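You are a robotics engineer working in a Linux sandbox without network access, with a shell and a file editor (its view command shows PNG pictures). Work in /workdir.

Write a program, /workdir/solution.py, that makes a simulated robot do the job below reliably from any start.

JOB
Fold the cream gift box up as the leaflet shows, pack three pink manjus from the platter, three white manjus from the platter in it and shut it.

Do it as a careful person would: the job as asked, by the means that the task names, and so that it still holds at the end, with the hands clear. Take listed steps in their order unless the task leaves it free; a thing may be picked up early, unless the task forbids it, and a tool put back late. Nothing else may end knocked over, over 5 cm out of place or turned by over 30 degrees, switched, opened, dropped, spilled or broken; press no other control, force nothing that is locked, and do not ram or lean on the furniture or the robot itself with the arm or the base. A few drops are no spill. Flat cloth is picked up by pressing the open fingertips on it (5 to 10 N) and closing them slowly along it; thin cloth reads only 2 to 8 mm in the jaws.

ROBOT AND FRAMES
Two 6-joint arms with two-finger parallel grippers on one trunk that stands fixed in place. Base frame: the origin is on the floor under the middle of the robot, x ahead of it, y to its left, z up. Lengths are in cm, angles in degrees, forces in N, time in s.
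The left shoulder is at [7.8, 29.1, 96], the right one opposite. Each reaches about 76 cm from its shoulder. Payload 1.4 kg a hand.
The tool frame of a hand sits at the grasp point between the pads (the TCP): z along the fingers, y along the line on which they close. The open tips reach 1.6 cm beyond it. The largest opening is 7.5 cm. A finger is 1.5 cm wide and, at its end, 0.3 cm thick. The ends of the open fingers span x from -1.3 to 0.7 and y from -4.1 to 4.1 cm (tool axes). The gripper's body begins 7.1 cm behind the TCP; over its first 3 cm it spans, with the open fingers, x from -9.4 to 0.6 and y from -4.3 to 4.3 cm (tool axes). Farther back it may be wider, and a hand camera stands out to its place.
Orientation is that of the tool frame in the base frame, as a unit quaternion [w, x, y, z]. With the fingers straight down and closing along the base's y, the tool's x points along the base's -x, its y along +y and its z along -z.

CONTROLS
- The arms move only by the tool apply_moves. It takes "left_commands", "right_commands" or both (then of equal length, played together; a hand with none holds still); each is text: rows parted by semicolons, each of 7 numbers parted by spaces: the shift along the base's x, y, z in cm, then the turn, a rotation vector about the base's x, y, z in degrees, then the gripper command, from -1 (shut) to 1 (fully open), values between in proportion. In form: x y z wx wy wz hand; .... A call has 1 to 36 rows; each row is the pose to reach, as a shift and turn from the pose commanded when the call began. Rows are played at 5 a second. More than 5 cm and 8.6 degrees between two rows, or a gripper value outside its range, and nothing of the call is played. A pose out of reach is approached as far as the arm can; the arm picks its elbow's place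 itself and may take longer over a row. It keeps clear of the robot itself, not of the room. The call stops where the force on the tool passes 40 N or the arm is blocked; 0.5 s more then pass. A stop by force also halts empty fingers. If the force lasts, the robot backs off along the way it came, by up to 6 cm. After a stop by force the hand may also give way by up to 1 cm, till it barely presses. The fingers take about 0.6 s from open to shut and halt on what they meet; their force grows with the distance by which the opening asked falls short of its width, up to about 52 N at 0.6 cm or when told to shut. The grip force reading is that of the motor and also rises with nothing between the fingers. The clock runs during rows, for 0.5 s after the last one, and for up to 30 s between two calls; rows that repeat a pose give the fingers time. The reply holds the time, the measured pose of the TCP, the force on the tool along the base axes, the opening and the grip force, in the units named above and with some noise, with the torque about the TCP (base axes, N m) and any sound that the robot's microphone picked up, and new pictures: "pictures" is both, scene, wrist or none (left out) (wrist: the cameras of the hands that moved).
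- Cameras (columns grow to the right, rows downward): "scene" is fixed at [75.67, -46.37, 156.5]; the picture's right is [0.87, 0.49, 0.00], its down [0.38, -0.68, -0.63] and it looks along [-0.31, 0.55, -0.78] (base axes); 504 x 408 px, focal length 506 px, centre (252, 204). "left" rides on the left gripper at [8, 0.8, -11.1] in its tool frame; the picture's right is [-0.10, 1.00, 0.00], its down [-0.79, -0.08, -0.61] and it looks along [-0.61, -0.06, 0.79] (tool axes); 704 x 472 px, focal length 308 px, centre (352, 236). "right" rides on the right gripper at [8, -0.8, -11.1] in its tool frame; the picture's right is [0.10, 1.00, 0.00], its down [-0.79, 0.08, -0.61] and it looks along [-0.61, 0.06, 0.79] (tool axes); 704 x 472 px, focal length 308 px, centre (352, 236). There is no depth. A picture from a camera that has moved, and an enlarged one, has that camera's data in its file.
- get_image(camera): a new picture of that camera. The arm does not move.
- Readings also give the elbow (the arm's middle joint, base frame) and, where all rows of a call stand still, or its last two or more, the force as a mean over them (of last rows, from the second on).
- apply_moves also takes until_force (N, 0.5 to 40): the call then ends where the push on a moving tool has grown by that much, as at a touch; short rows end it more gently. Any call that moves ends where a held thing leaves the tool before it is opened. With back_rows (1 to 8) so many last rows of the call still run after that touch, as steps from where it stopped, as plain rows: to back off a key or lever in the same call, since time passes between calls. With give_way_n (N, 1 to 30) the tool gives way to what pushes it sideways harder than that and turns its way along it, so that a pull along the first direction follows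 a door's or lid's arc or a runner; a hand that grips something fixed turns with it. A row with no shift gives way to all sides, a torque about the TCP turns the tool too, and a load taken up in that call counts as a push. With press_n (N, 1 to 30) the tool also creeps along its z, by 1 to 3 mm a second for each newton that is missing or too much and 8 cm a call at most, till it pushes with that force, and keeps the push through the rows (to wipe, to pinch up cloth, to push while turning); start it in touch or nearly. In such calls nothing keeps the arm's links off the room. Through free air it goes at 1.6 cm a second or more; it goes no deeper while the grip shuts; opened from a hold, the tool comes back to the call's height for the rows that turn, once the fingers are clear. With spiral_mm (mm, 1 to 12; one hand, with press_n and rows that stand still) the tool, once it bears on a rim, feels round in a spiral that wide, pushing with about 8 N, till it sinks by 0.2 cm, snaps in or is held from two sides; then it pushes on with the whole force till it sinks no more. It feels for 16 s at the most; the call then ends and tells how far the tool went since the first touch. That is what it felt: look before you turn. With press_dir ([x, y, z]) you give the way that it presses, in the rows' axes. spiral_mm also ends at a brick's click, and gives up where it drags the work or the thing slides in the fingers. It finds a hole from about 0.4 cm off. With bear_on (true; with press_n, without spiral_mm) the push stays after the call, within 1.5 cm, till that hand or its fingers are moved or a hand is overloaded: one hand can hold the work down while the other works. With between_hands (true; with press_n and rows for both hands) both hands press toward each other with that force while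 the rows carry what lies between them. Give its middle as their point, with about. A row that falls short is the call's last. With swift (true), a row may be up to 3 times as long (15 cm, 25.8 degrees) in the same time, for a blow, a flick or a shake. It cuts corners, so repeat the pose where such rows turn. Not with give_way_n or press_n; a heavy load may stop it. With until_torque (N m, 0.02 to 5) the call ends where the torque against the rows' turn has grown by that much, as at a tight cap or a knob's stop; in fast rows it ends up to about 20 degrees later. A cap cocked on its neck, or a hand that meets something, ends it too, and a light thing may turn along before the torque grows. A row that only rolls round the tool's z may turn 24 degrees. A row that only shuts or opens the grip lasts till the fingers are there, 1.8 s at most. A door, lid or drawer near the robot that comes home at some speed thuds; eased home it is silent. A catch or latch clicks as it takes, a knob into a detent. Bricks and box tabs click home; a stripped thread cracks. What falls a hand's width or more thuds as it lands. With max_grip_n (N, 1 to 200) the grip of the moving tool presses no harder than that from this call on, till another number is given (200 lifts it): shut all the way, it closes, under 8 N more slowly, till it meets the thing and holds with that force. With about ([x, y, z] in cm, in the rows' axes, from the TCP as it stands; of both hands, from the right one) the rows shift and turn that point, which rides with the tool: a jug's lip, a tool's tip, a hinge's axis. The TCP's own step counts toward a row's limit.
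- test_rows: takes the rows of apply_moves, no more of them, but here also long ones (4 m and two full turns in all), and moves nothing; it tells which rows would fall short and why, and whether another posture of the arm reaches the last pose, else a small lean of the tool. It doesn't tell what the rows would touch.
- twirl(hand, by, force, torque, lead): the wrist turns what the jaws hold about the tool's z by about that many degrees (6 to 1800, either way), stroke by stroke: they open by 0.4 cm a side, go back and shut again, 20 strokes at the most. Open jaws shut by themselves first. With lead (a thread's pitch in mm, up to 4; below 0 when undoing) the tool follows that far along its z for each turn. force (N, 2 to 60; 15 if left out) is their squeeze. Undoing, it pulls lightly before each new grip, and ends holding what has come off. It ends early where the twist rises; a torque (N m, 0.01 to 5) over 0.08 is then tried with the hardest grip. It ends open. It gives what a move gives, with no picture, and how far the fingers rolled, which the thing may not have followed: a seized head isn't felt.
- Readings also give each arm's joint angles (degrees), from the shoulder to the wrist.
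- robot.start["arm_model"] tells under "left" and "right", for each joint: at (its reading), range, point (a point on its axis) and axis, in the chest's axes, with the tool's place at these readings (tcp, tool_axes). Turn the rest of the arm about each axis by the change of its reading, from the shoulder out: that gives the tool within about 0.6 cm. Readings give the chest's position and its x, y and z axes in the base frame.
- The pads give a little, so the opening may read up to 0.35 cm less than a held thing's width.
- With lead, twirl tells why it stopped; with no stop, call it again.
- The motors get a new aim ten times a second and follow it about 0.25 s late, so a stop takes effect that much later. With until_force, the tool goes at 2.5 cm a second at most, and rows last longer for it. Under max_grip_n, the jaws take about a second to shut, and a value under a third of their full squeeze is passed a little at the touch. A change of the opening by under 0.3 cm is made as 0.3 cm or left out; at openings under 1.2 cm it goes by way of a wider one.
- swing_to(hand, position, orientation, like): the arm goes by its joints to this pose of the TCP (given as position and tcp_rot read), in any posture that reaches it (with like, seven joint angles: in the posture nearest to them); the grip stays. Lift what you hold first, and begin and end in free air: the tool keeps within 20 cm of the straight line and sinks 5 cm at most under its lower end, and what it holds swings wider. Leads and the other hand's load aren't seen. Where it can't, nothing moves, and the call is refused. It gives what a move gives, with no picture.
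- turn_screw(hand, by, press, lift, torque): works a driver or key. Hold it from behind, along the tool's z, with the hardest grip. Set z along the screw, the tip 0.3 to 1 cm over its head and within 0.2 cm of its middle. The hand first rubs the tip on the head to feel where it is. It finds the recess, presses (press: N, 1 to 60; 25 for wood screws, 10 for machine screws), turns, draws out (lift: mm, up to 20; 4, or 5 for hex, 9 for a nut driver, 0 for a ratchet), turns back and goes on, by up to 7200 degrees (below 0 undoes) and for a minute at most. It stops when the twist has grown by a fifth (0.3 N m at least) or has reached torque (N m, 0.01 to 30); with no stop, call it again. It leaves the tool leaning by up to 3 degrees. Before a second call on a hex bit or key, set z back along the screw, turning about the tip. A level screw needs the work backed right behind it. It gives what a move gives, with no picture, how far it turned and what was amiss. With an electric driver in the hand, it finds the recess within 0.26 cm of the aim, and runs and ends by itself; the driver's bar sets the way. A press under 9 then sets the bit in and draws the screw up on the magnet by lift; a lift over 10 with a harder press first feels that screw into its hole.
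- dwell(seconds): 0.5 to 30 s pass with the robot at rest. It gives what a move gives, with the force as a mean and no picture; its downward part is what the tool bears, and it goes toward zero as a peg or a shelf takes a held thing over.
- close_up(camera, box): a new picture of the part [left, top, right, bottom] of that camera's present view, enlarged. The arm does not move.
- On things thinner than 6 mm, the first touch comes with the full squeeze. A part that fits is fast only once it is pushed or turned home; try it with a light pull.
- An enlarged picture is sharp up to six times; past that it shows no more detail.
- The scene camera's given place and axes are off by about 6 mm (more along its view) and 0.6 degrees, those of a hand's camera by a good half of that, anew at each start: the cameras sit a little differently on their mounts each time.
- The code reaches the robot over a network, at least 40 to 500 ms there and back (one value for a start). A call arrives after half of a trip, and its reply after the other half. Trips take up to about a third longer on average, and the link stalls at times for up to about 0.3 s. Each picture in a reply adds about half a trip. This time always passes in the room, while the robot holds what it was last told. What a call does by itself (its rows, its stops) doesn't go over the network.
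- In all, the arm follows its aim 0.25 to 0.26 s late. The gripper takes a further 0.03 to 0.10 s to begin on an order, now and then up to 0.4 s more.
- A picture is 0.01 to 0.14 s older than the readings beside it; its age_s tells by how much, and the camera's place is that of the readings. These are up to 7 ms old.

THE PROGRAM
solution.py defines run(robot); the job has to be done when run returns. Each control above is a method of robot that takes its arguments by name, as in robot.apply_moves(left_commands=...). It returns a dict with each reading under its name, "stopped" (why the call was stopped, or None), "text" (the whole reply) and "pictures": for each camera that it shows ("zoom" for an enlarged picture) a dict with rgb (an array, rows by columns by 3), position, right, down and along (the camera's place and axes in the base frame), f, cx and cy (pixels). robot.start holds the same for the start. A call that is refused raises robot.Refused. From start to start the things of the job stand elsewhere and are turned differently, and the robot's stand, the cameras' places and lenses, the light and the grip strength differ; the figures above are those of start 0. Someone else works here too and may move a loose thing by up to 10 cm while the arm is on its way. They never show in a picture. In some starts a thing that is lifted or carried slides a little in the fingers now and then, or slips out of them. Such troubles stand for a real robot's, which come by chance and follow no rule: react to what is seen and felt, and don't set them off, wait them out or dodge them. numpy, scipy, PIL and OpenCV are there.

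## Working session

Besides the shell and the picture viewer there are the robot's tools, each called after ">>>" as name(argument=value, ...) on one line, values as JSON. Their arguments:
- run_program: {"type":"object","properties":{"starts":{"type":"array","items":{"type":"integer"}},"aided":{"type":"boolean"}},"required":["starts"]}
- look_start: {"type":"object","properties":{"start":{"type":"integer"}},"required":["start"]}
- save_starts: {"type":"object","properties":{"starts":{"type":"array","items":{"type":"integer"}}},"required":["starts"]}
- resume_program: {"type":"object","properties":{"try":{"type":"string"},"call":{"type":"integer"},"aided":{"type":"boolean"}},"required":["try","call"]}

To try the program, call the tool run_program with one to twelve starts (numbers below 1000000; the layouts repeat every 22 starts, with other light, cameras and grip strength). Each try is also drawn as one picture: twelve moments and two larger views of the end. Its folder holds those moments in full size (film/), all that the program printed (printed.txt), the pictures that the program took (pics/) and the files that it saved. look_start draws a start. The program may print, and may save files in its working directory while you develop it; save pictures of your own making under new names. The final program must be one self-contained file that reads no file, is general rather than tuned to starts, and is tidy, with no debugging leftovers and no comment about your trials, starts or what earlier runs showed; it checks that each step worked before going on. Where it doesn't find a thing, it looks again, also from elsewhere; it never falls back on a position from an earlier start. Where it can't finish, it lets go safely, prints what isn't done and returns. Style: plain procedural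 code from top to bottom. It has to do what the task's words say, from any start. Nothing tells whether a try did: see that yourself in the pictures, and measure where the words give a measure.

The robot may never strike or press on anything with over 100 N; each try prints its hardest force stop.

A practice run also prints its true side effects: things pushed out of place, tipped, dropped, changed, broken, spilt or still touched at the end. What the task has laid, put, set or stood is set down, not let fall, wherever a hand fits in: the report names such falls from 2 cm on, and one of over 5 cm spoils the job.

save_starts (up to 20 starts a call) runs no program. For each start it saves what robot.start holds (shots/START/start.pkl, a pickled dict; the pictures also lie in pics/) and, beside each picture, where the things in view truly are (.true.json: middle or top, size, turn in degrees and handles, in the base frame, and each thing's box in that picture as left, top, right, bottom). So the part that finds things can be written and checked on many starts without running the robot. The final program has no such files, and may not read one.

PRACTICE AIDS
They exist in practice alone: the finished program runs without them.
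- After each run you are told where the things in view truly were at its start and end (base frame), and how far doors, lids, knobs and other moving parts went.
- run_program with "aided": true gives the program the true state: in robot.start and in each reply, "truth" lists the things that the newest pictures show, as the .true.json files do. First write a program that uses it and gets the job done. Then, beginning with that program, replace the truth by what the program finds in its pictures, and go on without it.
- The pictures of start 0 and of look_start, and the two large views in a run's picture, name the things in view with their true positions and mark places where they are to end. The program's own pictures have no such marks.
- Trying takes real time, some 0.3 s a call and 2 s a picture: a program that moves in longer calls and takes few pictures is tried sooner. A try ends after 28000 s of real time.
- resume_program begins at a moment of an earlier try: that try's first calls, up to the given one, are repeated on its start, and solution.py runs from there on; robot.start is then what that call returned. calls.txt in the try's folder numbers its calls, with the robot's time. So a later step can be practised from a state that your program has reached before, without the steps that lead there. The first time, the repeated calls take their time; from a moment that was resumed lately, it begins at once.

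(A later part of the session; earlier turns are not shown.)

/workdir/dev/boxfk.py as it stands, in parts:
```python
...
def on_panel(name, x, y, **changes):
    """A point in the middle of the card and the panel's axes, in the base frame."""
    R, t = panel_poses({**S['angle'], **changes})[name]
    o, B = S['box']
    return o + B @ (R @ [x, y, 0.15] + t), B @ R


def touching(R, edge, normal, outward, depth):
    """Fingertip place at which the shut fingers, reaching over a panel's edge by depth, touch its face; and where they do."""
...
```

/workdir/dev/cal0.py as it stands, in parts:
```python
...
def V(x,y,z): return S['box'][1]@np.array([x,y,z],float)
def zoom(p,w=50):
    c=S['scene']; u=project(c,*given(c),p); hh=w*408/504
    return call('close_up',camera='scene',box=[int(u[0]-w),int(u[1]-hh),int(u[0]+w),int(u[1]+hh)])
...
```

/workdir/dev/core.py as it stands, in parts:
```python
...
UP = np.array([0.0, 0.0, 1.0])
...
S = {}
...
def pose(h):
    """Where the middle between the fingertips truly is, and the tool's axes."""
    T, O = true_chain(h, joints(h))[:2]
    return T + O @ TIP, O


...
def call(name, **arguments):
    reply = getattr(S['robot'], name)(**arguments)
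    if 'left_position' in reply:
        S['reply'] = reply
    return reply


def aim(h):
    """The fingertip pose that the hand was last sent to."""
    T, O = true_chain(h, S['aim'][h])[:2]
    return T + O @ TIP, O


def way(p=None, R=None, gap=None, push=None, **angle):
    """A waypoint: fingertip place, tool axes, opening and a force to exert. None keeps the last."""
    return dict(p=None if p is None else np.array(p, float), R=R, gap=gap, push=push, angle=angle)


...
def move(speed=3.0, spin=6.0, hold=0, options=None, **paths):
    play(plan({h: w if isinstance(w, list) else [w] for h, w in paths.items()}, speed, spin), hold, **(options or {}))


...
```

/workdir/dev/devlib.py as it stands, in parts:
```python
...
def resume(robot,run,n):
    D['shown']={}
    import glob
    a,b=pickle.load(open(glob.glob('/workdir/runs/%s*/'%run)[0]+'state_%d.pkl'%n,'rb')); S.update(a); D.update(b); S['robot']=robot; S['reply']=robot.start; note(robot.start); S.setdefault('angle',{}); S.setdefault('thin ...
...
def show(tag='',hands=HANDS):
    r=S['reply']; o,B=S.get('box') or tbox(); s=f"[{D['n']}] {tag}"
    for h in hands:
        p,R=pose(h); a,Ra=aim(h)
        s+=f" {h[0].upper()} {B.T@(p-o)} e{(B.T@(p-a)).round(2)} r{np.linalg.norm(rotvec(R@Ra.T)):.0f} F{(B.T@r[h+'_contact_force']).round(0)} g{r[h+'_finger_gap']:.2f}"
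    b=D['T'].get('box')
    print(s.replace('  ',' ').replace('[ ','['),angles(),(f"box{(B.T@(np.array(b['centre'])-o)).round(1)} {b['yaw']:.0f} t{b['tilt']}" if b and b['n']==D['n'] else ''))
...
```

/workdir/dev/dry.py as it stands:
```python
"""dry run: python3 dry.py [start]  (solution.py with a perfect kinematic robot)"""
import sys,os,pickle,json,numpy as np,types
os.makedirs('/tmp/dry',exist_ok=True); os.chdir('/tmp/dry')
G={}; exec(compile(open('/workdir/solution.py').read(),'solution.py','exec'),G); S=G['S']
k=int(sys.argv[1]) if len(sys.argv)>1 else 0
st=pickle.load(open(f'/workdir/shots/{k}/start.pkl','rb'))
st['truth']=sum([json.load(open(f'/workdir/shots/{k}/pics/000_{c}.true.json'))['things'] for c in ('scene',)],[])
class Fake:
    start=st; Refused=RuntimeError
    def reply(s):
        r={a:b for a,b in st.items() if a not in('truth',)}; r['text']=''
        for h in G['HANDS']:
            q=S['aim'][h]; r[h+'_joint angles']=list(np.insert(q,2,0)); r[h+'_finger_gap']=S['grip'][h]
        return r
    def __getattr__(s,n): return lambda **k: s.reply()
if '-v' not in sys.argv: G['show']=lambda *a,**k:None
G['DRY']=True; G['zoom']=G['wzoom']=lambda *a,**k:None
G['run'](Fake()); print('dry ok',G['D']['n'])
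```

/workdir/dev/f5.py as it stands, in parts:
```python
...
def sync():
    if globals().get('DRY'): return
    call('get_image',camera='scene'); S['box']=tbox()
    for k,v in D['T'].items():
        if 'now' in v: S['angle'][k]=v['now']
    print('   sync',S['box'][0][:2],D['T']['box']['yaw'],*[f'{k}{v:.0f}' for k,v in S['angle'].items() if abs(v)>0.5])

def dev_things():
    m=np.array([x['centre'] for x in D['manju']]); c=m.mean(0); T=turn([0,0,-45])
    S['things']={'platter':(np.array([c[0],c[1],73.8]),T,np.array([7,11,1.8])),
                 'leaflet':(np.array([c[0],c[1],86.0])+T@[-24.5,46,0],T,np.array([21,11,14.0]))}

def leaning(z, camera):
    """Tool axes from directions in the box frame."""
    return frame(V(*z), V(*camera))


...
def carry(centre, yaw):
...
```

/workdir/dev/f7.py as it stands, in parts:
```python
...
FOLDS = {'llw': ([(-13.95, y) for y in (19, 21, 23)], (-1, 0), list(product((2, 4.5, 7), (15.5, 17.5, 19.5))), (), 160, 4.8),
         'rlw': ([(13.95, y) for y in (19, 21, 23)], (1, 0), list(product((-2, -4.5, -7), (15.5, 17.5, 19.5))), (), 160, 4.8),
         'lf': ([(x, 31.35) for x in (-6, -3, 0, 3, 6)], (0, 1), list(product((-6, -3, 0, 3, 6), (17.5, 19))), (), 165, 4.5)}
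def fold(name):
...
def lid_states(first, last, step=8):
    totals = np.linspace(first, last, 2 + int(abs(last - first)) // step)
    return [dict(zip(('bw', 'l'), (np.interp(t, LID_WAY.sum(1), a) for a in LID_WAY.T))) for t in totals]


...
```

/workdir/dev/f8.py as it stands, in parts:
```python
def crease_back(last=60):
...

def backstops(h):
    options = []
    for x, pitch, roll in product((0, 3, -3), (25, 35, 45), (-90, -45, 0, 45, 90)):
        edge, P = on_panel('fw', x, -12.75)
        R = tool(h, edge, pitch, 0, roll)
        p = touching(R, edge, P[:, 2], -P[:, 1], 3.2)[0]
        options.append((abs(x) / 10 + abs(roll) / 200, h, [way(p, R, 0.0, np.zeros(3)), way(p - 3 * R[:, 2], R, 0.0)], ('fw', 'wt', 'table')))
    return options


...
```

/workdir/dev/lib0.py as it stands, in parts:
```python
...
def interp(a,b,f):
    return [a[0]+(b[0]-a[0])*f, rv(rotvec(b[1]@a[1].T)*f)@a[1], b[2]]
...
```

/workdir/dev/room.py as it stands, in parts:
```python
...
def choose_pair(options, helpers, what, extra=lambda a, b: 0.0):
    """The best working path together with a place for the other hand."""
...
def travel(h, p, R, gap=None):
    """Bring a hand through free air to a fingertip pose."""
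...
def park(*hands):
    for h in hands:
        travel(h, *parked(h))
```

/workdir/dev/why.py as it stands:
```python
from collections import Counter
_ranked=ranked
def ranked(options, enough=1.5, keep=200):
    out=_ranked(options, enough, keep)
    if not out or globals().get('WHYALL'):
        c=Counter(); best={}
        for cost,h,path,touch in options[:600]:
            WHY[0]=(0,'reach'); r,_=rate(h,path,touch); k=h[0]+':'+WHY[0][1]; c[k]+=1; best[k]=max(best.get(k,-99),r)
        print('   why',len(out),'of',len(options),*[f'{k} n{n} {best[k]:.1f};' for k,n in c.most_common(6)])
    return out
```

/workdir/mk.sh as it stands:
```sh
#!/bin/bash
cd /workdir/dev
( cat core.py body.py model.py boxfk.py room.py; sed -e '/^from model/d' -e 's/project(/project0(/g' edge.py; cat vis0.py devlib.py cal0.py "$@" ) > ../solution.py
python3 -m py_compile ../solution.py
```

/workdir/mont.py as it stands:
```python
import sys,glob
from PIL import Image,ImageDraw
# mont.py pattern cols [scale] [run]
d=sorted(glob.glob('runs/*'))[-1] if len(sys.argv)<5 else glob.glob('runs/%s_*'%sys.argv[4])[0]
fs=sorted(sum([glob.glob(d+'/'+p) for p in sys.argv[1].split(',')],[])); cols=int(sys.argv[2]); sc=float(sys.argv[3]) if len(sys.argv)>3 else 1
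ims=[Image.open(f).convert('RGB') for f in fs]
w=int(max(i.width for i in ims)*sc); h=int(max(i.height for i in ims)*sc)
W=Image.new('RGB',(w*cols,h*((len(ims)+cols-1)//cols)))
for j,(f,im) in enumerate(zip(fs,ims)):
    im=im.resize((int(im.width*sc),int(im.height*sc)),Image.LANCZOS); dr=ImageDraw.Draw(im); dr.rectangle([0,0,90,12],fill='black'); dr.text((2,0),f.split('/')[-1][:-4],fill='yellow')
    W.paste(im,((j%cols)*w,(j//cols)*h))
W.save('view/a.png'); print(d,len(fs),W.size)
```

>>> resume_program(try="050_start0", call=288, aided=true)

```text
start 0: the program crashed; ended at 1045 s after 33 calls; force stops 0; side effects: bun box front is still touched; bun box lid is still touched; picture: runs/051_start0/film.png
truly, at the start (base frame, cm): cream gift box middle [40.8, 15.8, 72.1], turned -46.0 degrees; pink manju middle [63.1, 0.9, 74.2], turned -45.0 degrees; cream gift box inside top [40.9, 16.0, 72.3], turned -46.0 degrees; pink manju middle [57.6, -4.6, 74.2], turned -45.0 degrees; pink manju middle [52.1, -10.1, 74.2], turned -45.0 degrees; white manju middle [57.8, -15.8, 74.2], turned -45.0 degrees; white manju middle [63.3, -10.2, 74.2], turned -45.0 degrees; white manju middle [68.8, -4.7, 74.2], turned -45.0 degrees; cream gift box left front ear middle [24.6, 17.9, 72.1], turned to -0.0 degrees (shut 90.0, open 0.0); cream gift box front wall middle [33.4, 8.8, 72.1], turned to -0.0 degrees (shut 90.0, open 0.0); cream gift box wall top middle [31.3, 6.8, 72.1], turned to -0.0 degrees (shut 90.0, open 0.0); cream gift box left side middle [32.0, 25.0, 72.1], turned to 0.0 degrees (shut 90.0, open 0.0); cream gift box inner wall middle [29.3, 4.8, 72.1], turned to -0.0 degrees (shut 90.0, open 0.0); cream gift box right front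 ear middle [42.2, -0.4, 72.1], turned to -0.0 degrees (shut 90.0, open 0.0); cream gift box left back ear middle [39.3, 32.1, 72.1], turned to 0.0 degrees (shut 90.0, open 0.0); cream gift box back wall middle [48.2, 22.9, 72.1], turned to -0.0 degrees (shut 90.0, open 0.0)
truly, at the end (base frame, cm): cream gift box middle [32.4, 8.5, 72.1], turned -36.0 degrees; pink manju middle [63.1, 0.9, 74.2], turned -45.0 degrees; pink manju middle [57.6, -4.6, 74.2], turned -45.0 degrees; pink manju middle [52.1, -10.1, 74.2], turned -45.0 degrees; white manju middle [57.8, -15.8, 74.2], turned -45.0 degrees; white manju middle [63.3, -10.2, 74.2], turned -45.0 degrees; white manju middle [68.8, -4.7, 74.2], turned -45.0 degrees; cream gift box front wall middle [27.9, 2.3, 74.7], turned to 89.6 degrees (shut 90.0, open 0.0); cream gift box inner wall middle [28.3, 2.9, 74.9], turned to 100.3 degrees (shut 90.0, open 0.0); cream gift box wall top middle [28.1, 2.6, 77.3], turned to 78.7 degrees (shut 90.0, open 0.0); cream gift box lid middle [32.7, 8.9, 76.9], turned to 92.5 degrees (shut 90.0, open 0.0); cream gift box lid flap middle [28.8, 3.6, 74.4], turned to 102.9 degrees (shut 90.0, open 0.0); cream gift box right front ear middle [33.9, -1.7, 74.7], turned to 89.6 degrees (shut 90.0, open 0.0); cream gift box left lid wing middle [25.0, 14.2, 74.9], turned to 99.5 degrees (shut 90.0, open 0.0); cream gift box left side middle [24.2, 14.5, 74.7], turned to 89.9 degrees (shut 90.0, open 0.0); cream gift box right lid wing middle [40.0, 3.3, 74.9], turned to 102.7 degrees (shut 90.0, open 0.0)
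truly, parts that move: cream gift box left front ear turns from 90 (shut) to 0 (open) degrees: -0 at the start, -0 to -0 on the way, -0 at the end; cream gift box front wall turns from 90 (shut) to 0 (open) degrees: -0 at the start, -0 to 89.6 on the way, 89.6 at the end; cream gift box wall top turns from 90 (shut) to 0 (open) degrees: -0 at the start, -0 to 78.7 on the way, 78.7 at the end; cream gift box left side turns from 90 (shut) to 0 (open) degrees: 0 at the start, 0 to 89.9 on the way, 89.9 at the end; cream gift box inner wall turns from 90 (shut) to 0 (open) degrees: -0 at the start, -0 to 100.3 on the way, 100.3 at the end; cream gift box right front ear turns from 90 (shut) to 0 (open) degrees: -0 at the start, -0 to 89.6 on the way, 89.6 at the end; cream gift box left back ear turns from 90 (shut) to 0 (open) degrees: 0 at the start, 0 to 97.1 on the way, 96.1 at the end; cream gift box back wall turns from 90 (shut) to 0 (open) degrees: -0 at the start, -0.4 to 58.9 on the way, 25.2 at the end
7 8.15] e[0.01 0.12 0.15] r2 F[-6. -3. 5.] g0.22 lbe=96 bw=59 rbe=97 box[-0.   4.   6.7] -45 t59
[300] down L [10.2 -0.33 2.64] e[0.04 -0.33 0.04] r1 F[-3. 1. 1.] g0.22 bw=25 box[0.  0.  0.2] -45 t0
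   sync [34.1  8.5] -45.0 ls89 lfe90 rfe90 lbe96 bw25 llw100 lf103 iw100 rs90 fw90 wt79 rbe97 rlw103
 > shut the lid l c1.2 robot0.4 p[ 0. 28. 9.] z[ 0.6 -0.2 -0.8] x[-0.8 -0.2 -0.6] r c0.8 rfe0.6 p[ 3. -8. 2.] z[-0.  0.4 -0.9] x[-1. -0.1 -0. ] apart 0.4
[305] stop R [3.24 -8.31 1.98] e[0.24 -0.24 -0.16] r0 F[-1. -2. 2.] g0.02  box[0.  0.  0.1] -45 t0
   travel score left -0.2
[307] lid L [0.4 24.16 9.17] e[0.4 -0.42 0.45] r2 F[1. 2. -1.] g0.00 lf=103 box[ 0.1 -0.4  0.1] -45 t0
[309] lid L [0.45 18.4 14.92] e[0.45 0.16 0.66] r2 F[1. 3. 1.] g0.00 l=6 box[ 0.1 -0.5  0.1] -45 t0
[311] lid L [0.02 9.56 17.13] e[0.02 -0.54 0.17] r2 F[3. 3. 1.] g0.00 l=9 box[-0.1 -0.7  0.2] -42 t0
[313] lid L [0.13 2.77 16.13] e[0.13 -0.04 0.18] r1 F[-0. 2. 1.] g0.00 l=17 box[-0.5 -0.8  0.9] -40 t5
[315] lid L [0.06 -2.49 11.54] e[0.06 0.24 -0.23] r1 F[1. 2. 2.] g0.00 l=58 box[-0.6 -0.8  0.9] -38 t6
[317] lid L [-0.28 -4.18 5.47] e[-0.28 0.39 -0.35] r1 F[-1. 2. 3.] g0.00 l=91 box[-1.  -1.1  0.1] -36 t0
[319] press L [-0.68 -4.57 5.05] e[-0.68 0.  -0.77] r2 F[1. 2. 5.] g0.00 ls=90 l=92 box[-1.2 -1.2  0.1] -36 t0
   sync [32.4  8.5] -36.0 ls90 lfe90 rfe90 lbe96 bw25 llw100 l92 lf103 iw100 rs90 fw90 wt79 rbe97 rlw103
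   # 321 left hand out of reach, approached as far as the arm can: row 1 (row 1: the arm would meet the robot's body; short by 0.4 cm and 1.0 degrees)
Traceback (most recent call last):
  File "solution.py", line 1227, in run
    shut_lid()
    ~~~~~~~~^^
  File "solution.py", line 1209, in shut_lid
    move(hold=2, **{h: way(push=-f * UP)}); show('press', [h]); sync()
    ~~~~^^^^^^^^^^^^^^^^^^^^^^^^^^^^^^^^^^
  File "solution.py", line 240, in move
    play(plan({h: w if isinstance(w, list) else [w] for h, w in paths.items()}, speed, spin), hold, **(options or {}))
    ~~~~^^^^^^^^^^^^^^^^^^^^^^^^^^^^^^^^^^^^^^^^^^^^^^^^^^^^^^^^^^^^^^^^^^^^^^^^^^^^^^^^^^^^^^^^^^^^^^^^^^^^^^^^^^^^^^
  File "solution.py", line 236, in play
    raise Trouble('the move ended early: %s' % (reply['stopped'] or 'out of reach'))
<run_path>.Trouble: the move ended early: out of reach
```

```bash
cd /workdir; grep -n 'heard\|click' runs/051*/printed.txt; python3 mont.py 'pics/*zoom.png' 3; cat > dev/e21.py <<'EOF'
def run(robot):
    resume(robot,'051',320); dev_things(); h='left'
    move(speed=0.5, **{h: [way(push=np.zeros(3)), way(aim(h)[0] + V(2,2,7))]}); show('off', [h]); sync()
    park('left','right'); call('dwell',seconds=10); sync()
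    zoom(W(0, 0, 3), 60)
EOF
./mk.sh f5.py f6.py f7.py f8.py why.py e21.py
```

```text
runs/051_start0 6 (1512, 816)
```

View /workdir/view/a.png

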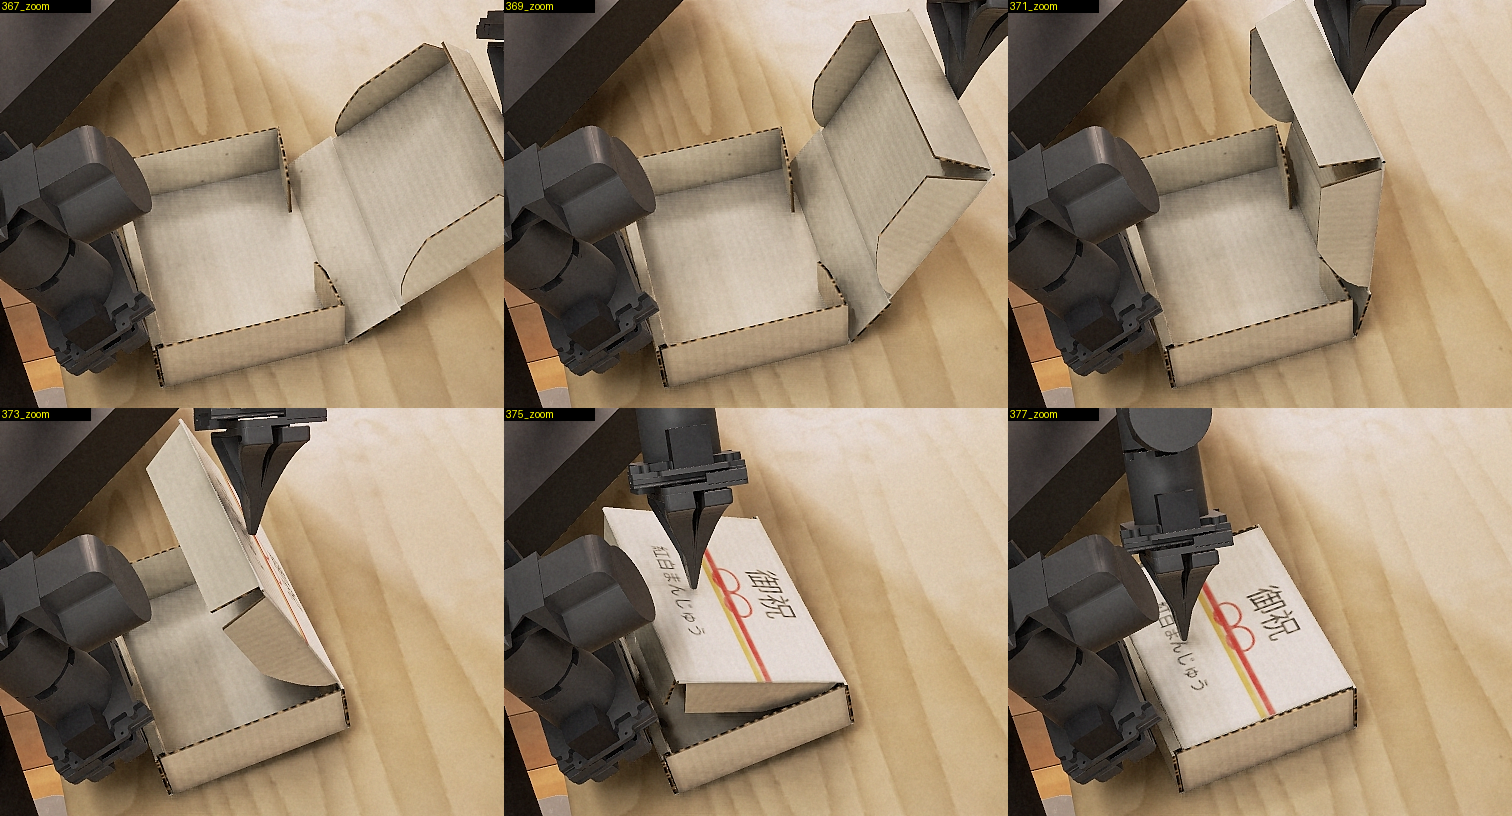

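>>> resume_program(try="051_start0", call=320, aided=true)

```text
start 0: the program ran to its end; ended at 1070 s after 7 calls; force stops 0; side effects: none; picture: runs/052_start0/film.png
truly, at the start (base frame, cm): cream gift box middle [40.8, 15.8, 72.1], turned -46.0 degrees; pink manju middle [63.1, 0.9, 74.2], turned -45.0 degrees; cream gift box inside top [40.9, 16.0, 72.3], turned -46.0 degrees; pink manju middle [57.6, -4.6, 74.2], turned -45.0 degrees; pink manju middle [52.1, -10.1, 74.2], turned -45.0 degrees; white manju middle [57.8, -15.8, 74.2], turned -45.0 degrees; white manju middle [63.3, -10.2, 74.2], turned -45.0 degrees; white manju middle [68.8, -4.7, 74.2], turned -45.0 degrees; cream gift box left front ear middle [24.6, 17.9, 72.1], turned to -0.0 degrees (shut 90.0, open 0.0); cream gift box front wall middle [33.4, 8.8, 72.1], turned to -0.0 degrees (shut 90.0, open 0.0); cream gift box wall top middle [31.3, 6.8, 72.1], turned to -0.0 degrees (shut 90.0, open 0.0); cream gift box left side middle [32.0, 25.0, 72.1], turned to 0.0 degrees (shut 90.0, open 0.0); cream gift box inner wall middle [29.3, 4.8, 72.1], turned to -0.0 degrees (shut 90.0, open 0.0); cream gift box right front ear middle [42.2, -0.4, 72.1], turned to -0.0 degrees (shut 90.0, open 0.0); cream gift box left back ear middle [39.3, 32.1, 72.1], turned to 0.0 degrees (shut 90.0, open 0.0); cream gift box back wall middle [48.2, 22.9, 72.1], turned to -0.0 degrees (shut 90.0, open 0.0)
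truly, at the end (base frame, cm): cream gift box middle [32.8, 10.0, 72.1], turned -30.0 degrees; pink manju middle [63.1, 0.9, 74.2], turned -45.0 degrees; cream gift box inside top [32.9, 10.1, 72.3], turned -30.0 degrees; pink manju middle [57.6, -4.6, 74.2], turned -45.0 degrees; pink manju middle [52.1, -10.1, 74.2], turned -45.0 degrees; white manju middle [57.8, -15.8, 74.2], turned -45.0 degrees; white manju middle [63.3, -10.2, 74.2], turned -45.0 degrees; white manju middle [68.8, -4.7, 74.2], turned -45.0 degrees; cream gift box left lid wing middle [30.0, 23.9, 83.1], turned to 99.4 degrees (shut 90.0, open 0.0); cream gift box lid flap middle [38.5, 19.8, 89.3], turned to 103.7 degrees (shut 90.0, open 0.0); cream gift box lid middle [39.1, 20.8, 82.5], turned to 43.3 degrees (shut 90.0, open 0.0); cream gift box left back ear middle [30.2, 20.0, 74.7], turned to 88.9 degrees (shut 90.0, open 0.0); cream gift box back wall middle [37.6, 18.3, 73.8], turned to 39.5 degrees (shut 90.0, open 0.0); cream gift box left side middle [24.0, 15.0, 74.7], turned to 89.9 degrees (shut 90.0, open 0.0); cream gift box right front ear middle [35.4, 0.0, 74.7], turned to 89.6 degrees (shut 90.0, open 0.0); cream gift box wall top middle [29.2, 3.6, 77.3], turned to 78.7 degrees (shut 90.0, open 0.0)
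truly, parts that move: cream gift box left front ear turns from 90 (shut) to 0 (open) degrees: -0 at the start, -0 to -0 on the way, -0 at the end; cream gift box front wall turns from 90 (shut) to 0 (open) degrees: -0 at the start, -0 to 89.6 on the way, 89.6 at the end; cream gift box wall top turns from 90 (shut) to 0 (open) degrees: -0 at the start, -0 to 78.7 on the way, 78.7 at the end; cream gift box left side turns from 90 (shut) to 0 (open) degrees: 0 at the start, 0 to 89.9 on the way, 89.9 at the end; cream gift box inner wall turns from 90 (shut) to 0 (open) degrees: -0 at the start, -0 to -0 on the way, -0 at the end; cream gift box right front ear turns from 90 (shut) to 0 (open) degrees: -0 at the start, -0 to 89.6 on the way, 89.6 at the end; cream gift box left back ear turns from 90 (shut) to 0 (open) degrees: 0 at the start, 0 to 97.1 on the way, 88.9 at the end; cream gift box back wall turns from 90 (shut) to 0 (open) degrees: -0 at the start, -0.4 to 90.7 on the way, 39.5 at the end
[321] off L [2.19 -2.5 12.93] e[0.19 0.06 0.11] r1 F[-0. -1. -1.] g0.00 bw=83 l=63 
   sync [32.6  8.4] -36.0 ls90 lfe90 rfe90 lbe96 bw83 llw99 l63 lf103 iw100 rs90 fw90 wt79 rbe97 rlw103
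   travel score right -0.4
   sync [32.8 10. ] -30.0 ls90 lfe90 rfe90 lbe89 bw40 llw99 l43 lf104 iw100 rs90 fw90 wt79 rbe97 rlw103
```

```bash
cd /workdir
cat > dev/e21.py <<'EOF'
def run(robot):
    resume(robot,'051',320); dev_things(); h='left'
    move(speed=0.5, **{h: way(R=leaning((0.15,-0.05,-1),(-1,0,0)))}); show('turn',[h])
    for f in (10,18,26,32):
        move(hold=3, **{h: way(push=-f * UP)}); show('press', [h])
    sync(); call('dwell',seconds=20)
    move(speed=0.5, **{h: [way(push=np.zeros(3)), way(aim(h)[0] + V(2,2,5))]}); show('off', [h]); sync()
EOF
./mk.sh f5.py f6.py f7.py f8.py why.py e21.py
```

```text
(no output)
```

>>> resume_program(try="051_start0", call=320, aided=true)

```text
start 0: the program crashed; ended at 1045 s after 1 calls; force stops 0; side effects: bun box front is still touched; bun box lid is still touched; picture: runs/053_start0/film.png
truly, at the start (base frame, cm): cream gift box middle [40.8, 15.8, 72.1], turned -46.0 degrees; pink manju middle [63.1, 0.9, 74.2], turned -45.0 degrees; cream gift box inside top [40.9, 16.0, 72.3], turned -46.0 degrees; pink manju middle [57.6, -4.6, 74.2], turned -45.0 degrees; pink manju middle [52.1, -10.1, 74.2], turned -45.0 degrees; white manju middle [57.8, -15.8, 74.2], turned -45.0 degrees; white manju middle [63.3, -10.2, 74.2], turned -45.0 degrees; white manju middle [68.8, -4.7, 74.2], turned -45.0 degrees; cream gift box left front ear middle [24.6, 17.9, 72.1], turned to -0.0 degrees (shut 90.0, open 0.0); cream gift box front wall middle [33.4, 8.8, 72.1], turned to -0.0 degrees (shut 90.0, open 0.0); cream gift box wall top middle [31.3, 6.8, 72.1], turned to -0.0 degrees (shut 90.0, open 0.0); cream gift box left side middle [32.0, 25.0, 72.1], turned to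 0.0 degrees (shut 90.0, open 0.0); cream gift box inner wall middle [29.3, 4.8, 72.1], turned to -0.0 degrees (shut 90.0, open 0.0); cream gift box right front ear middle [42.2, -0.4, 72.1], turned to -0.0 degrees (shut 90.0, open 0.0); cream gift box left back ear middle [39.3, 32.1, 72.1], turned to 0.0 degrees (shut 90.0, open 0.0); cream gift box back wall middle [48.2, 22.9, 72.1], turned to -0.0 degrees (shut 90.0, open 0.0)
truly, at the end (base frame, cm): cream gift box middle [32.3, 8.6, 72.1], turned -36.0 degrees; pink manju middle [63.1, 0.9, 74.2], turned -45.0 degrees; cream gift box inside top [32.4, 8.8, 72.3], turned -36.0 degrees; pink manju middle [57.6, -4.6, 74.2], turned -45.0 degrees; pink manju middle [52.1, -10.1, 74.2], turned -45.0 degrees; white manju middle [57.8, -15.8, 74.2], turned -45.0 degrees; white manju middle [63.3, -10.2, 74.2], turned -45.0 degrees; white manju middle [68.8, -4.7, 74.2], turned -45.0 degrees; cream gift box front wall middle [27.8, 2.4, 74.7], turned to 89.6 degrees (shut 90.0, open 0.0); cream gift box inner wall middle [28.2, 3.0, 74.9], turned to 100.3 degrees (shut 90.0, open 0.0); cream gift box wall top middle [27.9, 2.7, 77.3], turned to 78.7 degrees (shut 90.0, open 0.0); cream gift box lid middle [32.5, 9.0, 76.9], turned to 92.5 degrees (shut 90.0, open 0.0); cream gift box lid flap middle [28.7, 3.7, 74.4], turned to 102.8 degrees (shut 90.0, open 0.0); cream gift box right front ear middle [33.8, -1.5, 74.7], turned to 89.6 degrees (shut 90.0, open 0.0); cream gift box left front ear middle [22.1, 6.9, 74.7], turned to 89.6 degrees (shut 90.0, open 0.0); cream gift box left lid wing middle [24.8, 14.3, 74.9], turned to 99.5 degrees (shut 90.0, open 0.0)
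truly, parts that move: cream gift box left front ear turns from 90 (shut) to 0 (open) degrees: -0 at the start, -8.7 to 161.6 on the way, 89.6 at the end; cream gift box front wall turns from 90 (shut) to 0 (open) degrees: -0 at the start, -0 to 92.2 on the way, 89.6 at the end; cream gift box wall top turns from 90 (shut) to 0 (open) degrees: -0 at the start, -0 to 87.9 on the way, 78.7 at the end; cream gift box left side turns from 90 (shut) to 0 (open) degrees: 0 at the start, 0 to 138.8 on the way, 88.7 at the end; cream gift box inner wall turns from 90 (shut) to 0 (open) degrees: -0 at the start, -0 to 110.3 on the way, 100.3 at the end; cream gift box right front ear turns from 90 (shut) to 0 (open) degrees: -0 at the start, -11.6 to 154 on the way, 89.6 at the end; cream gift box left back ear turns from 90 (shut) to 0 (open) degrees: 0 at the start, -8.6 to 163.8 on the way, 96.1 at the end; cream gift box back wall turns from 90 (shut) to 0 (open) degrees: -0 at the start, -0.5 to 58.9 on the way, 25.2 at the end
   # 321 left hand out of reach, approached as far as the arm can: row 5 (row 5: the arm would meet the other arm; short by 0.6 cm and 6.0 degrees)
Traceback (most recent call last):
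  File "solution.py", line 1225, in run
    move(speed=0.5, **{h: way(R=leaning((0.15,-0.05,-1),(-1,0,0)))}); show('turn',[h])
    ~~~~^^^^^^^^^^^^^^^^^^^^^^^^^^^^^^^^^^^^^^^^^^^^^^^^^^^^^^^^^^^^
  File "solution.py", line 240, in move
    play(plan({h: w if isinstance(w, list) else [w] for h, w in paths.items()}, speed, spin), hold, **(options or {}))
    ~~~~^^^^^^^^^^^^^^^^^^^^^^^^^^^^^^^^^^^^^^^^^^^^^^^^^^^^^^^^^^^^^^^^^^^^^^^^^^^^^^^^^^^^^^^^^^^^^^^^^^^^^^^^^^^^^^
  File "solution.py", line 236, in play
    raise Trouble('the move ended early: %s' % (reply['stopped'] or 'out of reach'))
<run_path>.Trouble: the move ended early: out of reach
```

```bash
cd /workdir; cat > dev/e21.py <<'EOF'
def run(robot):
    resume(robot,'051',320); dev_things(); h='left'
    p,R=aim('right'); move(speed=1.0,right=[way(p+V(1,-2,3)),way(p+V(8,-4,8))]); park('right')
    move(speed=0.5, **{h: way(R=leaning((0.15,-0.05,-1),(-1,0,0)))}); show('turn',[h])
    for f in (10,18,26,32):
        move(hold=3, **{h: way(push=-f * UP)}); show('press', [h])
    sync(); call('dwell',seconds=20)
    move(speed=0.5, **{h: [way(push=np.zeros(3)), way(aim(h)[0] + V(2,2,5))]}); show('off', [h]); sync()
EOF
./mk.sh f5.py f6.py f7.py f8.py why.py e21.py
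```

```text
(no output)
```

>>> resume_program(try="051_start0", call=320, aided=true)

```text
start 0: the program ran to its end; ended at 1089 s after 11 calls; force stops 0; side effects: bun box lid is still touched; picture: runs/054_start0/film.png
truly, at the start (base frame, cm): cream gift box middle [40.8, 15.8, 72.1], turned -46.0 degrees; pink manju middle [63.1, 0.9, 74.2], turned -45.0 degrees; cream gift box inside top [40.9, 16.0, 72.3], turned -46.0 degrees; pink manju middle [57.6, -4.6, 74.2], turned -45.0 degrees; pink manju middle [52.1, -10.1, 74.2], turned -45.0 degrees; white manju middle [57.8, -15.8, 74.2], turned -45.0 degrees; white manju middle [63.3, -10.2, 74.2], turned -45.0 degrees; white manju middle [68.8, -4.7, 74.2], turned -45.0 degrees; cream gift box left front ear middle [24.6, 17.9, 72.1], turned to -0.0 degrees (shut 90.0, open 0.0); cream gift box front wall middle [33.4, 8.8, 72.1], turned to -0.0 degrees (shut 90.0, open 0.0); cream gift box wall top middle [31.3, 6.8, 72.1], turned to -0.0 degrees (shut 90.0, open 0.0); cream gift box left side middle [32.0, 25.0, 72.1], turned to 0.0 degrees (shut 90.0, open 0.0); cream gift box inner wall middle [29.3, 4.8, 72.1], turned to -0.0 degrees (shut 90.0, open 0.0); cream gift box right front ear middle [42.2, -0.4, 72.1], turned to -0.0 degrees (shut 90.0, open 0.0); cream gift box left back ear middle [39.3, 32.1, 72.1], turned to 0.0 degrees (shut 90.0, open 0.0); cream gift box back wall middle [48.2, 22.9, 72.1], turned to -0.0 degrees (shut 90.0, open 0.0)
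truly, at the end (base frame, cm): cream gift box middle [32.5, 8.2, 72.2], turned -36.0 degrees; pink manju middle [63.1, 0.9, 74.2], turned -45.0 degrees; cream gift box inside top [32.6, 8.4, 72.3], turned -36.0 degrees; pink manju middle [57.6, -4.6, 74.2], turned -45.0 degrees; pink manju middle [52.1, -10.1, 74.2], turned -45.0 degrees; white manju middle [57.8, -15.8, 74.2], turned -45.0 degrees; white manju middle [63.3, -10.2, 74.2], turned -45.0 degrees; white manju middle [68.8, -4.7, 74.2], turned -45.0 degrees; cream gift box lid flap middle [29.6, 4.2, 82.1], turned to 102.8 degrees (shut 90.0, open 0.0); cream gift box lid middle [33.6, 9.8, 80.7], turned to 67.0 degrees (shut 90.0, open 0.0); cream gift box right lid wing middle [40.4, 3.4, 79.2], turned to 102.6 degrees (shut 90.0, open 0.0); cream gift box wall top middle [28.2, 2.3, 77.3], turned to 78.7 degrees (shut 90.0, open 0.0); cream gift box inner wall middle [28.4, 2.6, 74.9], turned to 100.3 degrees (shut 90.0, open 0.0); cream gift box front wall middle [28.0, 2.0, 74.7], turned to 89.6 degrees (shut 90.0, open 0.0); cream gift box left lid wing middle [25.3, 14.3, 79.1], turned to 99.4 degrees (shut 90.0, open 0.0); cream gift box right front ear middle [34.1, -1.9, 74.7], turned to 89.6 degrees (shut 90.0, open 0.0)
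truly, parts that move: cream gift box left front ear turns from 90 (shut) to 0 (open) degrees: -0 at the start, -8.7 to 161.6 on the way, 89.6 at the end; cream gift box front wall turns from 90 (shut) to 0 (open) degrees: -0 at the start, -0 to 92.2 on the way, 89.6 at the end; cream gift box wall top turns from 90 (shut) to 0 (open) degrees: -0 at the start, -0 to 87.9 on the way, 78.7 at the end; cream gift box left side turns from 90 (shut) to 0 (open) degrees: 0 at the start, 0 to 138.8 on the way, 89.9 at the end; cream gift box inner wall turns from 90 (shut) to 0 (open) degrees: -0 at the start, -0 to 110.3 on the way, 100.3 at the end; cream gift box right front ear turns from 90 (shut) to 0 (open) degrees: -0 at the start, -11.6 to 154 on the way, 89.6 at the end; cream gift box left back ear turns from 90 (shut) to 0 (open) degrees: 0 at the start, -8.6 to 163.8 on the way, 96.1 at the end; cream gift box back wall turns from 90 (shut) to 0 (open) degrees: -0 at the start, -0.5 to 58.9 on the way, 25.2 at the end
[323] turn L [-0.78 -4.47 4.83] e[-0.78 0.1 -0.99] r1 F[-2. 0. 1.] g0.00  box[-1.4 -1.3  0.1] -36 t0
[324] press L [-0.78 -4.55 4.74] e[-0.78 0.02 -1.09] r2 F[-1. -0. 5.] g0.00  box[-1.4 -1.3  0.1] -36 t0
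[325] press L [-0.95 -4.58 4.59] e[-0.95 -0.01 -1.23] r2 F[1. -1. 12.] g0.00  box[-1.4 -1.3  0.1] -36 t0
[326] press L [-1.11 -4.61 4.44] e[-1.11 -0.04 -1.38] r2 F[2. -0. 20.] g0.00  box[-1.4 -1.3  0.1] -36 t0
[327] press L [-1.27 -4.75 4.34] e[-1.27 -0.18 -1.49] r3 F[3. 1. 26.] g0.00 lf=104 box[-1.4 -1.3  0.1] -36 t0
   sync [32.2  8.6] -36.0 ls90 lfe90 rfe90 lbe96 bw25 llw100 l93 lf105 iw100 rs90 fw90 wt79 rbe97 rlw103
[330] off L [2.8 -1.5 10.82] e[-0.08 -0.02 -0. ] r1 F[-0. -0. -1.] g0.00 l=67 lf=103 box[ 0.5 -0.1  0.2] -36 t0
   sync [32.5  8.2] -36.0 ls90 lfe90 rfe90 lbe96 bw25 llw99 l67 lf103 iw100 rs90 fw90 wt79 rbe97 rlw103
```

```bash
cd /workdir
python3 - <<'EOF'
s=open('dev/f8.py').read()
s=s[:s.index('def backstops')]+'''def shoehorns(h):
    options = []
    for x, pitch, slant, flip in product((0, 2.5, 5), (0.6, 0.8, 1.1), (-0.4, 0, 0.4), (-1, 1)):
        R = leaning((slant, pitch, -1), (flip, 0, 0))
        p = W(x, -6.85, 5.6)
        options.append((abs(x) / 10 + abs(slant) + (1.1 - pitch) * 2, h, [way(p, R, 0.0, -6 * UP), way(p + V(0, -2, 2), R, 0.0)], ('fw', 'wt', 'iw', 'rfe', 'lfe')))
    return options


def shut_lid():
    now = S['angle']['bw'] + S['angle'].get('l', 0)
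    states, options = lid_states(now, 150, 10) + lid_states(155, 180, 6), []
    totals = np.array([s['bw'] + s['l'] for s in states])
    for x, pitch, lean, flip in product((-4, -2, 0), (0, 0.2, 0.4, 0.6, 0.8), (0.15, 0.3, 0.5), (-1, 1)):
        path = []
        for state, total in zip(states, totals):
            edge, P = on_panel('l', x, 27.25, **state)
            R = leaning((pitch * np.interp(total, [60, 150], [1, 0.6]), -np.interp(total, [60, 150], [lean, 0.25]), -1), (flip, 0, 0))
            p = touching(R, edge, P[:, 2], P[:, 1], np.interp(total, [20, 70, 150], [0.5, 2.5, 3.5]))[0]
            path.append(way(p, R, 0.0, np.interp(total, [150, 165], [1.5, 4]) * P[:, 2], **state))
        before = dict(path[0], p=path[0]['p'] + V(0, 2.5, 0), push=np.zeros(3))
        options.append((abs(x) / 10 + pitch + 2 * (0.5 - lean), 'left', [dict(before, p=before['p'] + 3 * UP), before] + path, ('l', 'lf')))
    a, b = choose_pair(options, shoehorns, 'shut the lid')
    k, w = b['hand'], b['path']
    travel(k, w[1]['p'], w[1]['R'], 0.0)
    move(speed=0.7, hold=1, **{k: way(w[0]['p'] + 0.8 * UP)})
    fix = (aim(k)[0] - pose(k)[0]) * [1, 1, 0]
    move(speed=0.7, hold=1, **{k: dict(w[0], p=w[0]['p'] + 0.7 * fix)}); show('stop', [k])
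    h, path = a['hand'], a['path']
    travel(h, path[0]['p'], path[0]['R'], 0.0)
    move(speed=1.0, **{h: path[1:-6]}); show('lid'); zoom(W(0, -3, 6), 60)
    for w in path[-6:-2]:
        move(speed=0.7, hold=1, **{h: w}); show('lid'); zoom(W(0, -3, 6), 60)
    move(speed=0.7, **{k: [way(push=np.zeros(3)), b['path'][1], way(b['path'][1]['p'] + V(3, -2, 1))]}); park(k)
    move(speed=0.7, hold=1, **{h: path[-2:]}); show('lid', [h])
    move(hold=2, **{h: way(push=-10 * UP)}); show('press', [h]); sync()
    call('dwell', seconds=8)
    move(speed=0.5, **{h: [way(push=np.zeros(3)), way(aim(h)[0] + V(2, 0, 5))]}); show('off', [h])
    call('dwell', seconds=15); sync()
    zoom(W(0, -3, 6), 60)
'''
open('dev/f8.py','w').write(s)
EOF
cat > dev/e20.py <<'EOF'
def run(robot):
    resume(robot,'049',275); dev_things(); sync()
    FOLDS['lf']=FOLDS['lf'][:4]+(132,4.5)
    fold('lf'); sync()
    carry((37,8.5),-45); sync()
    crease_back(); sync()
    shut_lid()
EOF
./mk.sh f5.py f6.py f7.py f8.py why.py e20.py; cd dev; OMP_NUM_THREADS=1 python3 dry.py 0 2>&1 | grep -v '^ *File\|^    '
```

```text
 > fold the lf l c0.0 rlw2.5 p[ 3. 28. 6.] z[-0. -0.1 -1. ] x[-1. -0. 0.] r c1.1 base1.6 p[-3. 17. 0.] z[-0.  0.7 -0.7] x[ 0.4 -0.6 -0.7] apart 1.9
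 > carry l c0.0 base2.9 p[10. 3. 7.] z[ 0. 0. -1.] x[0. 1. 0.] 
 > crease the back l c0.2 llw1.5 p[-10. -1.  8.] z[ 0.  0.2 -1. ] x[ 0. -1. -0.2] 
 > shut the lid l c1.1 leaflet1.5 p[-2. 28. 10.] z[ 0.2 -0.1 -1. ] x[-1. -0. -0.2] r c0.5 robot2.0 p[ 5. -7. 6.] z[-0.  0.7 -0.7] x[-1. -0. 0.] apart 2.9
dry ok 314
```

>>> resume_program(try="049_start0", call=275, aided=true)

```text
start 0: the program ran to its end; ended at 1083 s after 51 calls; force stops 0; side effects: bun box lid is still touched; picture: runs/055_start0/film.png
truly, at the start (base frame, cm): cream gift box middle [40.8, 15.8, 72.1], turned -46.0 degrees; pink manju middle [63.1, 0.9, 74.2], turned -45.0 degrees; cream gift box inside top [40.9, 16.0, 72.3], turned -46.0 degrees; pink manju middle [57.6, -4.6, 74.2], turned -45.0 degrees; pink manju middle [52.1, -10.1, 74.2], turned -45.0 degrees; white manju middle [57.8, -15.8, 74.2], turned -45.0 degrees; white manju middle [63.3, -10.2, 74.2], turned -45.0 degrees; white manju middle [68.8, -4.7, 74.2], turned -45.0 degrees; cream gift box left front ear middle [24.6, 17.9, 72.1], turned to -0.0 degrees (shut 90.0, open 0.0); cream gift box front wall middle [33.4, 8.8, 72.1], turned to -0.0 degrees (shut 90.0, open 0.0); cream gift box wall top middle [31.3, 6.8, 72.1], turned to -0.0 degrees (shut 90.0, open 0.0); cream gift box left side middle [32.0, 25.0, 72.1], turned to 0.0 degrees (shut 90.0, open 0.0); cream gift box inner wall middle [29.3, 4.8, 72.1], turned to -0.0 degrees (shut 90.0, open 0.0); cream gift box right front ear middle [42.2, -0.4, 72.1], turned to -0.0 degrees (shut 90.0, open 0.0); cream gift box left back ear middle [39.3, 32.1, 72.1], turned to 0.0 degrees (shut 90.0, open 0.0); cream gift box back wall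 middle [48.2, 22.9, 72.1], turned to -0.0 degrees (shut 90.0, open 0.0)
truly, at the end (base frame, cm): cream gift box middle [36.6, 6.5, 72.2], turned -40.0 degrees; pink manju middle [63.1, 0.9, 74.2], turned -45.0 degrees; cream gift box inside top [36.7, 6.6, 72.3], turned -40.0 degrees; pink manju middle [57.6, -4.6, 74.2], turned -45.0 degrees; pink manju middle [52.1, -10.1, 74.2], turned -45.0 degrees; white manju middle [57.8, -15.8, 74.2], turned -45.0 degrees; white manju middle [63.3, -10.2, 74.2], turned -45.0 degrees; white manju middle [68.8, -4.7, 74.2], turned -45.0 degrees; cream gift box lid flap middle [33.3, 2.6, 82.9], turned to 90.2 degrees (shut 90.0, open 0.0); cream gift box lid middle [38.0, 8.1, 81.0], turned to 65.0 degrees (shut 90.0, open 0.0); cream gift box left lid wing middle [30.0, 13.2, 79.5], turned to 99.3 degrees (shut 90.0, open 0.0); cream gift box wall top middle [31.8, 0.9, 77.3], turned to 84.9 degrees (shut 90.0, open 0.0); cream gift box inner wall middle [32.1, 1.1, 74.8], turned to 94.3 degrees (shut 90.0, open 0.0); cream gift box front wall middle [31.6, 0.6, 74.7], turned to 89.5 degrees (shut 90.0, open 0.0); cream gift box right lid wing middle [44.2, 1.1, 79.5], turned to 102.5 degrees (shut 90.0, open 0.0); cream gift box left front ear middle [26.3, 5.5, 74.7], turned to 89.6 degrees (shut 90.0, open 0.0)
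truly, parts that move: cream gift box left front ear turns from 90 (shut) to 0 (open) degrees: -0 at the start, -8.7 to 161.6 on the way, 89.6 at the end; cream gift box front wall turns from 90 (shut) to 0 (open) degrees: -0 at the start, -0 to 92.2 on the way, 89.5 at the end; cream gift box wall top turns from 90 (shut) to 0 (open) degrees: -0 at the start, -0 to 87.9 on the way, 84.9 at the end; cream gift box left side turns from 90 (shut) to 0 (open) degrees: 0 at the start, 0 to 138.8 on the way, 90.1 at the end; cream gift box inner wall turns from 90 (shut) to 0 (open) degrees: -0 at the start, -0 to 110.3 on the way, 94.3 at the end; cream gift box right front ear turns from 90 (shut) to 0 (open) degrees: -0 at the start, -11.6 to 154 on the way, 89.6 at the end; cream gift box left back ear turns from 90 (shut) to 0 (open) degrees: 0 at the start, -8.6 to 163.8 on the way, 96.1 at the end; cream gift box back wall turns from 90 (shut) to 0 (open) degrees: -0 at the start, -0.7 to 59.3 on the way, 24.9 at the end
 13.6] -45.0 ls89 lfe90 rfe90 lbe97 llw100 lf96 iw100 rs90 fw90 wt79 rbe98 rlw103
 > carry l c0.0 base2.9 p[10. 3. 7.] z[ 0. 0. -1.] x[0. 1. 0.] 
[289] grip L [10.1  2.65 2.88] e[-0.06 -0.35 -0.32] r2 F[-2. -0. 2.] g0.22  box[-0.1 -0.   0.2] -45 t0
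[290] moved L [10.2  2.93 3.18] e[0.04 -0.07 -0.22] r2 F[-3. 1. 0.] g0.22  box[0.1 0.  0.4] -44 t0
   sync [37.1  8.4] -44.0 ls89 lfe90 rfe90 lbe97 llw100 lf96 iw100 rs90 fw90 wt79 rbe98 rlw103
 > crease the back l c0.2 llw1.5 p[-10. -1.  8.] z[ 0.  0.2 -1. ] x[ 0. -1. -0.2] 
[296] tilted L [-10.37  5.92  7.91] e[-0.17 -0.03 -0.09] r1 F[-2. -3. 3.] g0.22 ls=90 lbe=96 bw=59 box[-0.2  4.2  6.7] -43 t59
[298] down L [-10.55 -0.18  2.42] e[-0.34 -0.18 -0.18] r1 F[0. -0. -2.] g0.22 bw=26 box[-0.5  0.1  0.5] -44 t1
   sync [36.8  8.9] -44.0 ls90 lfe90 rfe90 lbe96 bw25 llw100 lf96 iw100 rs90 fw90 wt79 rbe98 rlw103
 > shut the lid l c1.1 leaflet0.6 p[-2. 29. 9.] z[ 0.2 -0.1 -1. ] x[-1. -0. -0.2] r c0.2 robot0.9 p[ 2. -7. 6.] z[-0.  0.7 -0.7] x[ 1. 0. -0.] apart 2.9
[304] stop R [2.56 -7.38 4.95] e[0.2 -0.56 -0.65] r1 F[1. -3. 10.] g0.00 fw=90 rbe=97 box[0.1 0.1 0.1] -44 t0
[307] lid L [-1.75 -1.78 10.96] e[0.26 -0.  -0.16] r1 F[-1. 1. 2.] g0.00 R [2.59 -7.38 4.92] e[0.23 -0.57 -0.68] r1 F[-0. -3. 10.] g0.00 l=59 lf=96 box[0.  0.1 0.1] -44 t0
[309] lid L [-1.76 -2.41 9.89] e[0.24 -0.04 -0.36] r1 F[1. 1. 2.] g0.00 R [2.49 -7.39 4.91] e[0.13 -0.57 -0.69] r1 F[0. -4. 10.] g0.00 l=66 box[0.  0.1 0.1] -44 t0
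[311] lid L [-1.9 -2.93 8.87] e[0.1 -0.14 -0.47] r1 F[1. 2. 3.] g0.00 R [2.5 -7.42 4.85] e[0.14 -0.61 -0.75] r1 F[1. -3. 8.] g0.07 l=71 box[0.  0.1 0.1] -44 t0
[313] lid L [-1.89 -2.93 8.77] e[0.12 0.17 0.38] r1 F[3. 4. 11.] g0.00 R [2.5 -7.42 4.85] e[0.14 -0.61 -0.75] r1 F[-0. -3. 9.] g0.07  box[0.  0.1 0.1] -44 t0
[315] lid L [-1.83 -2.98 8.73] e[0.17 0.35 1.27] r1 F[0. 3. 16.] g0.00 R [2.53 -7.42 4.85] e[0.17 -0.61 -0.74] r1 F[1. -4. 10.] g0.07  box[0.  0.1 0.1] -44 t0
[319] lid L [-1.87 -2.95 8.52] e[0.13 0.6 2.97] r2 F[-2. 4. 25.] g0.00 fw=90 iw=99 lf=95 box[0.  0.1 0.1] -43 t0
[320] press L [-2.01 -2.62 8.2 ] e[-0.  0.93 2.65] r2 F[-1. 4. 28.] g0.00 wt=82 iw=97 l=77 lf=89 box[0.1 0.1 0.1] -43 t0
   sync [36.9  8.9] -43.0 ls90 lfe90 rfe90 lbe96 bw25 llw100 l77 lf89 iw97 rs90 fw89 wt83 rbe97 rlw103
[323] off L [0.11 -3.34 11.27] e[0.25 0.24 0.72] r2 F[-3. 1. 1.] g0.00 wt=85 iw=94 l=65 lf=90 box[ 1.4 -2.   0.1] -40 t0
   sync [36.6  6.5] -40.0 ls90 lfe90 rfe90 lbe96 bw25 llw99 l65 lf90 iw94 rs90 fw90 wt85 rbe97 rlw102
```

```bash
cd /workdir; python3 mont.py 'pics/*zoom.png' 3 0.8
```

```text
runs/055_start0 7 (1209, 978)
```

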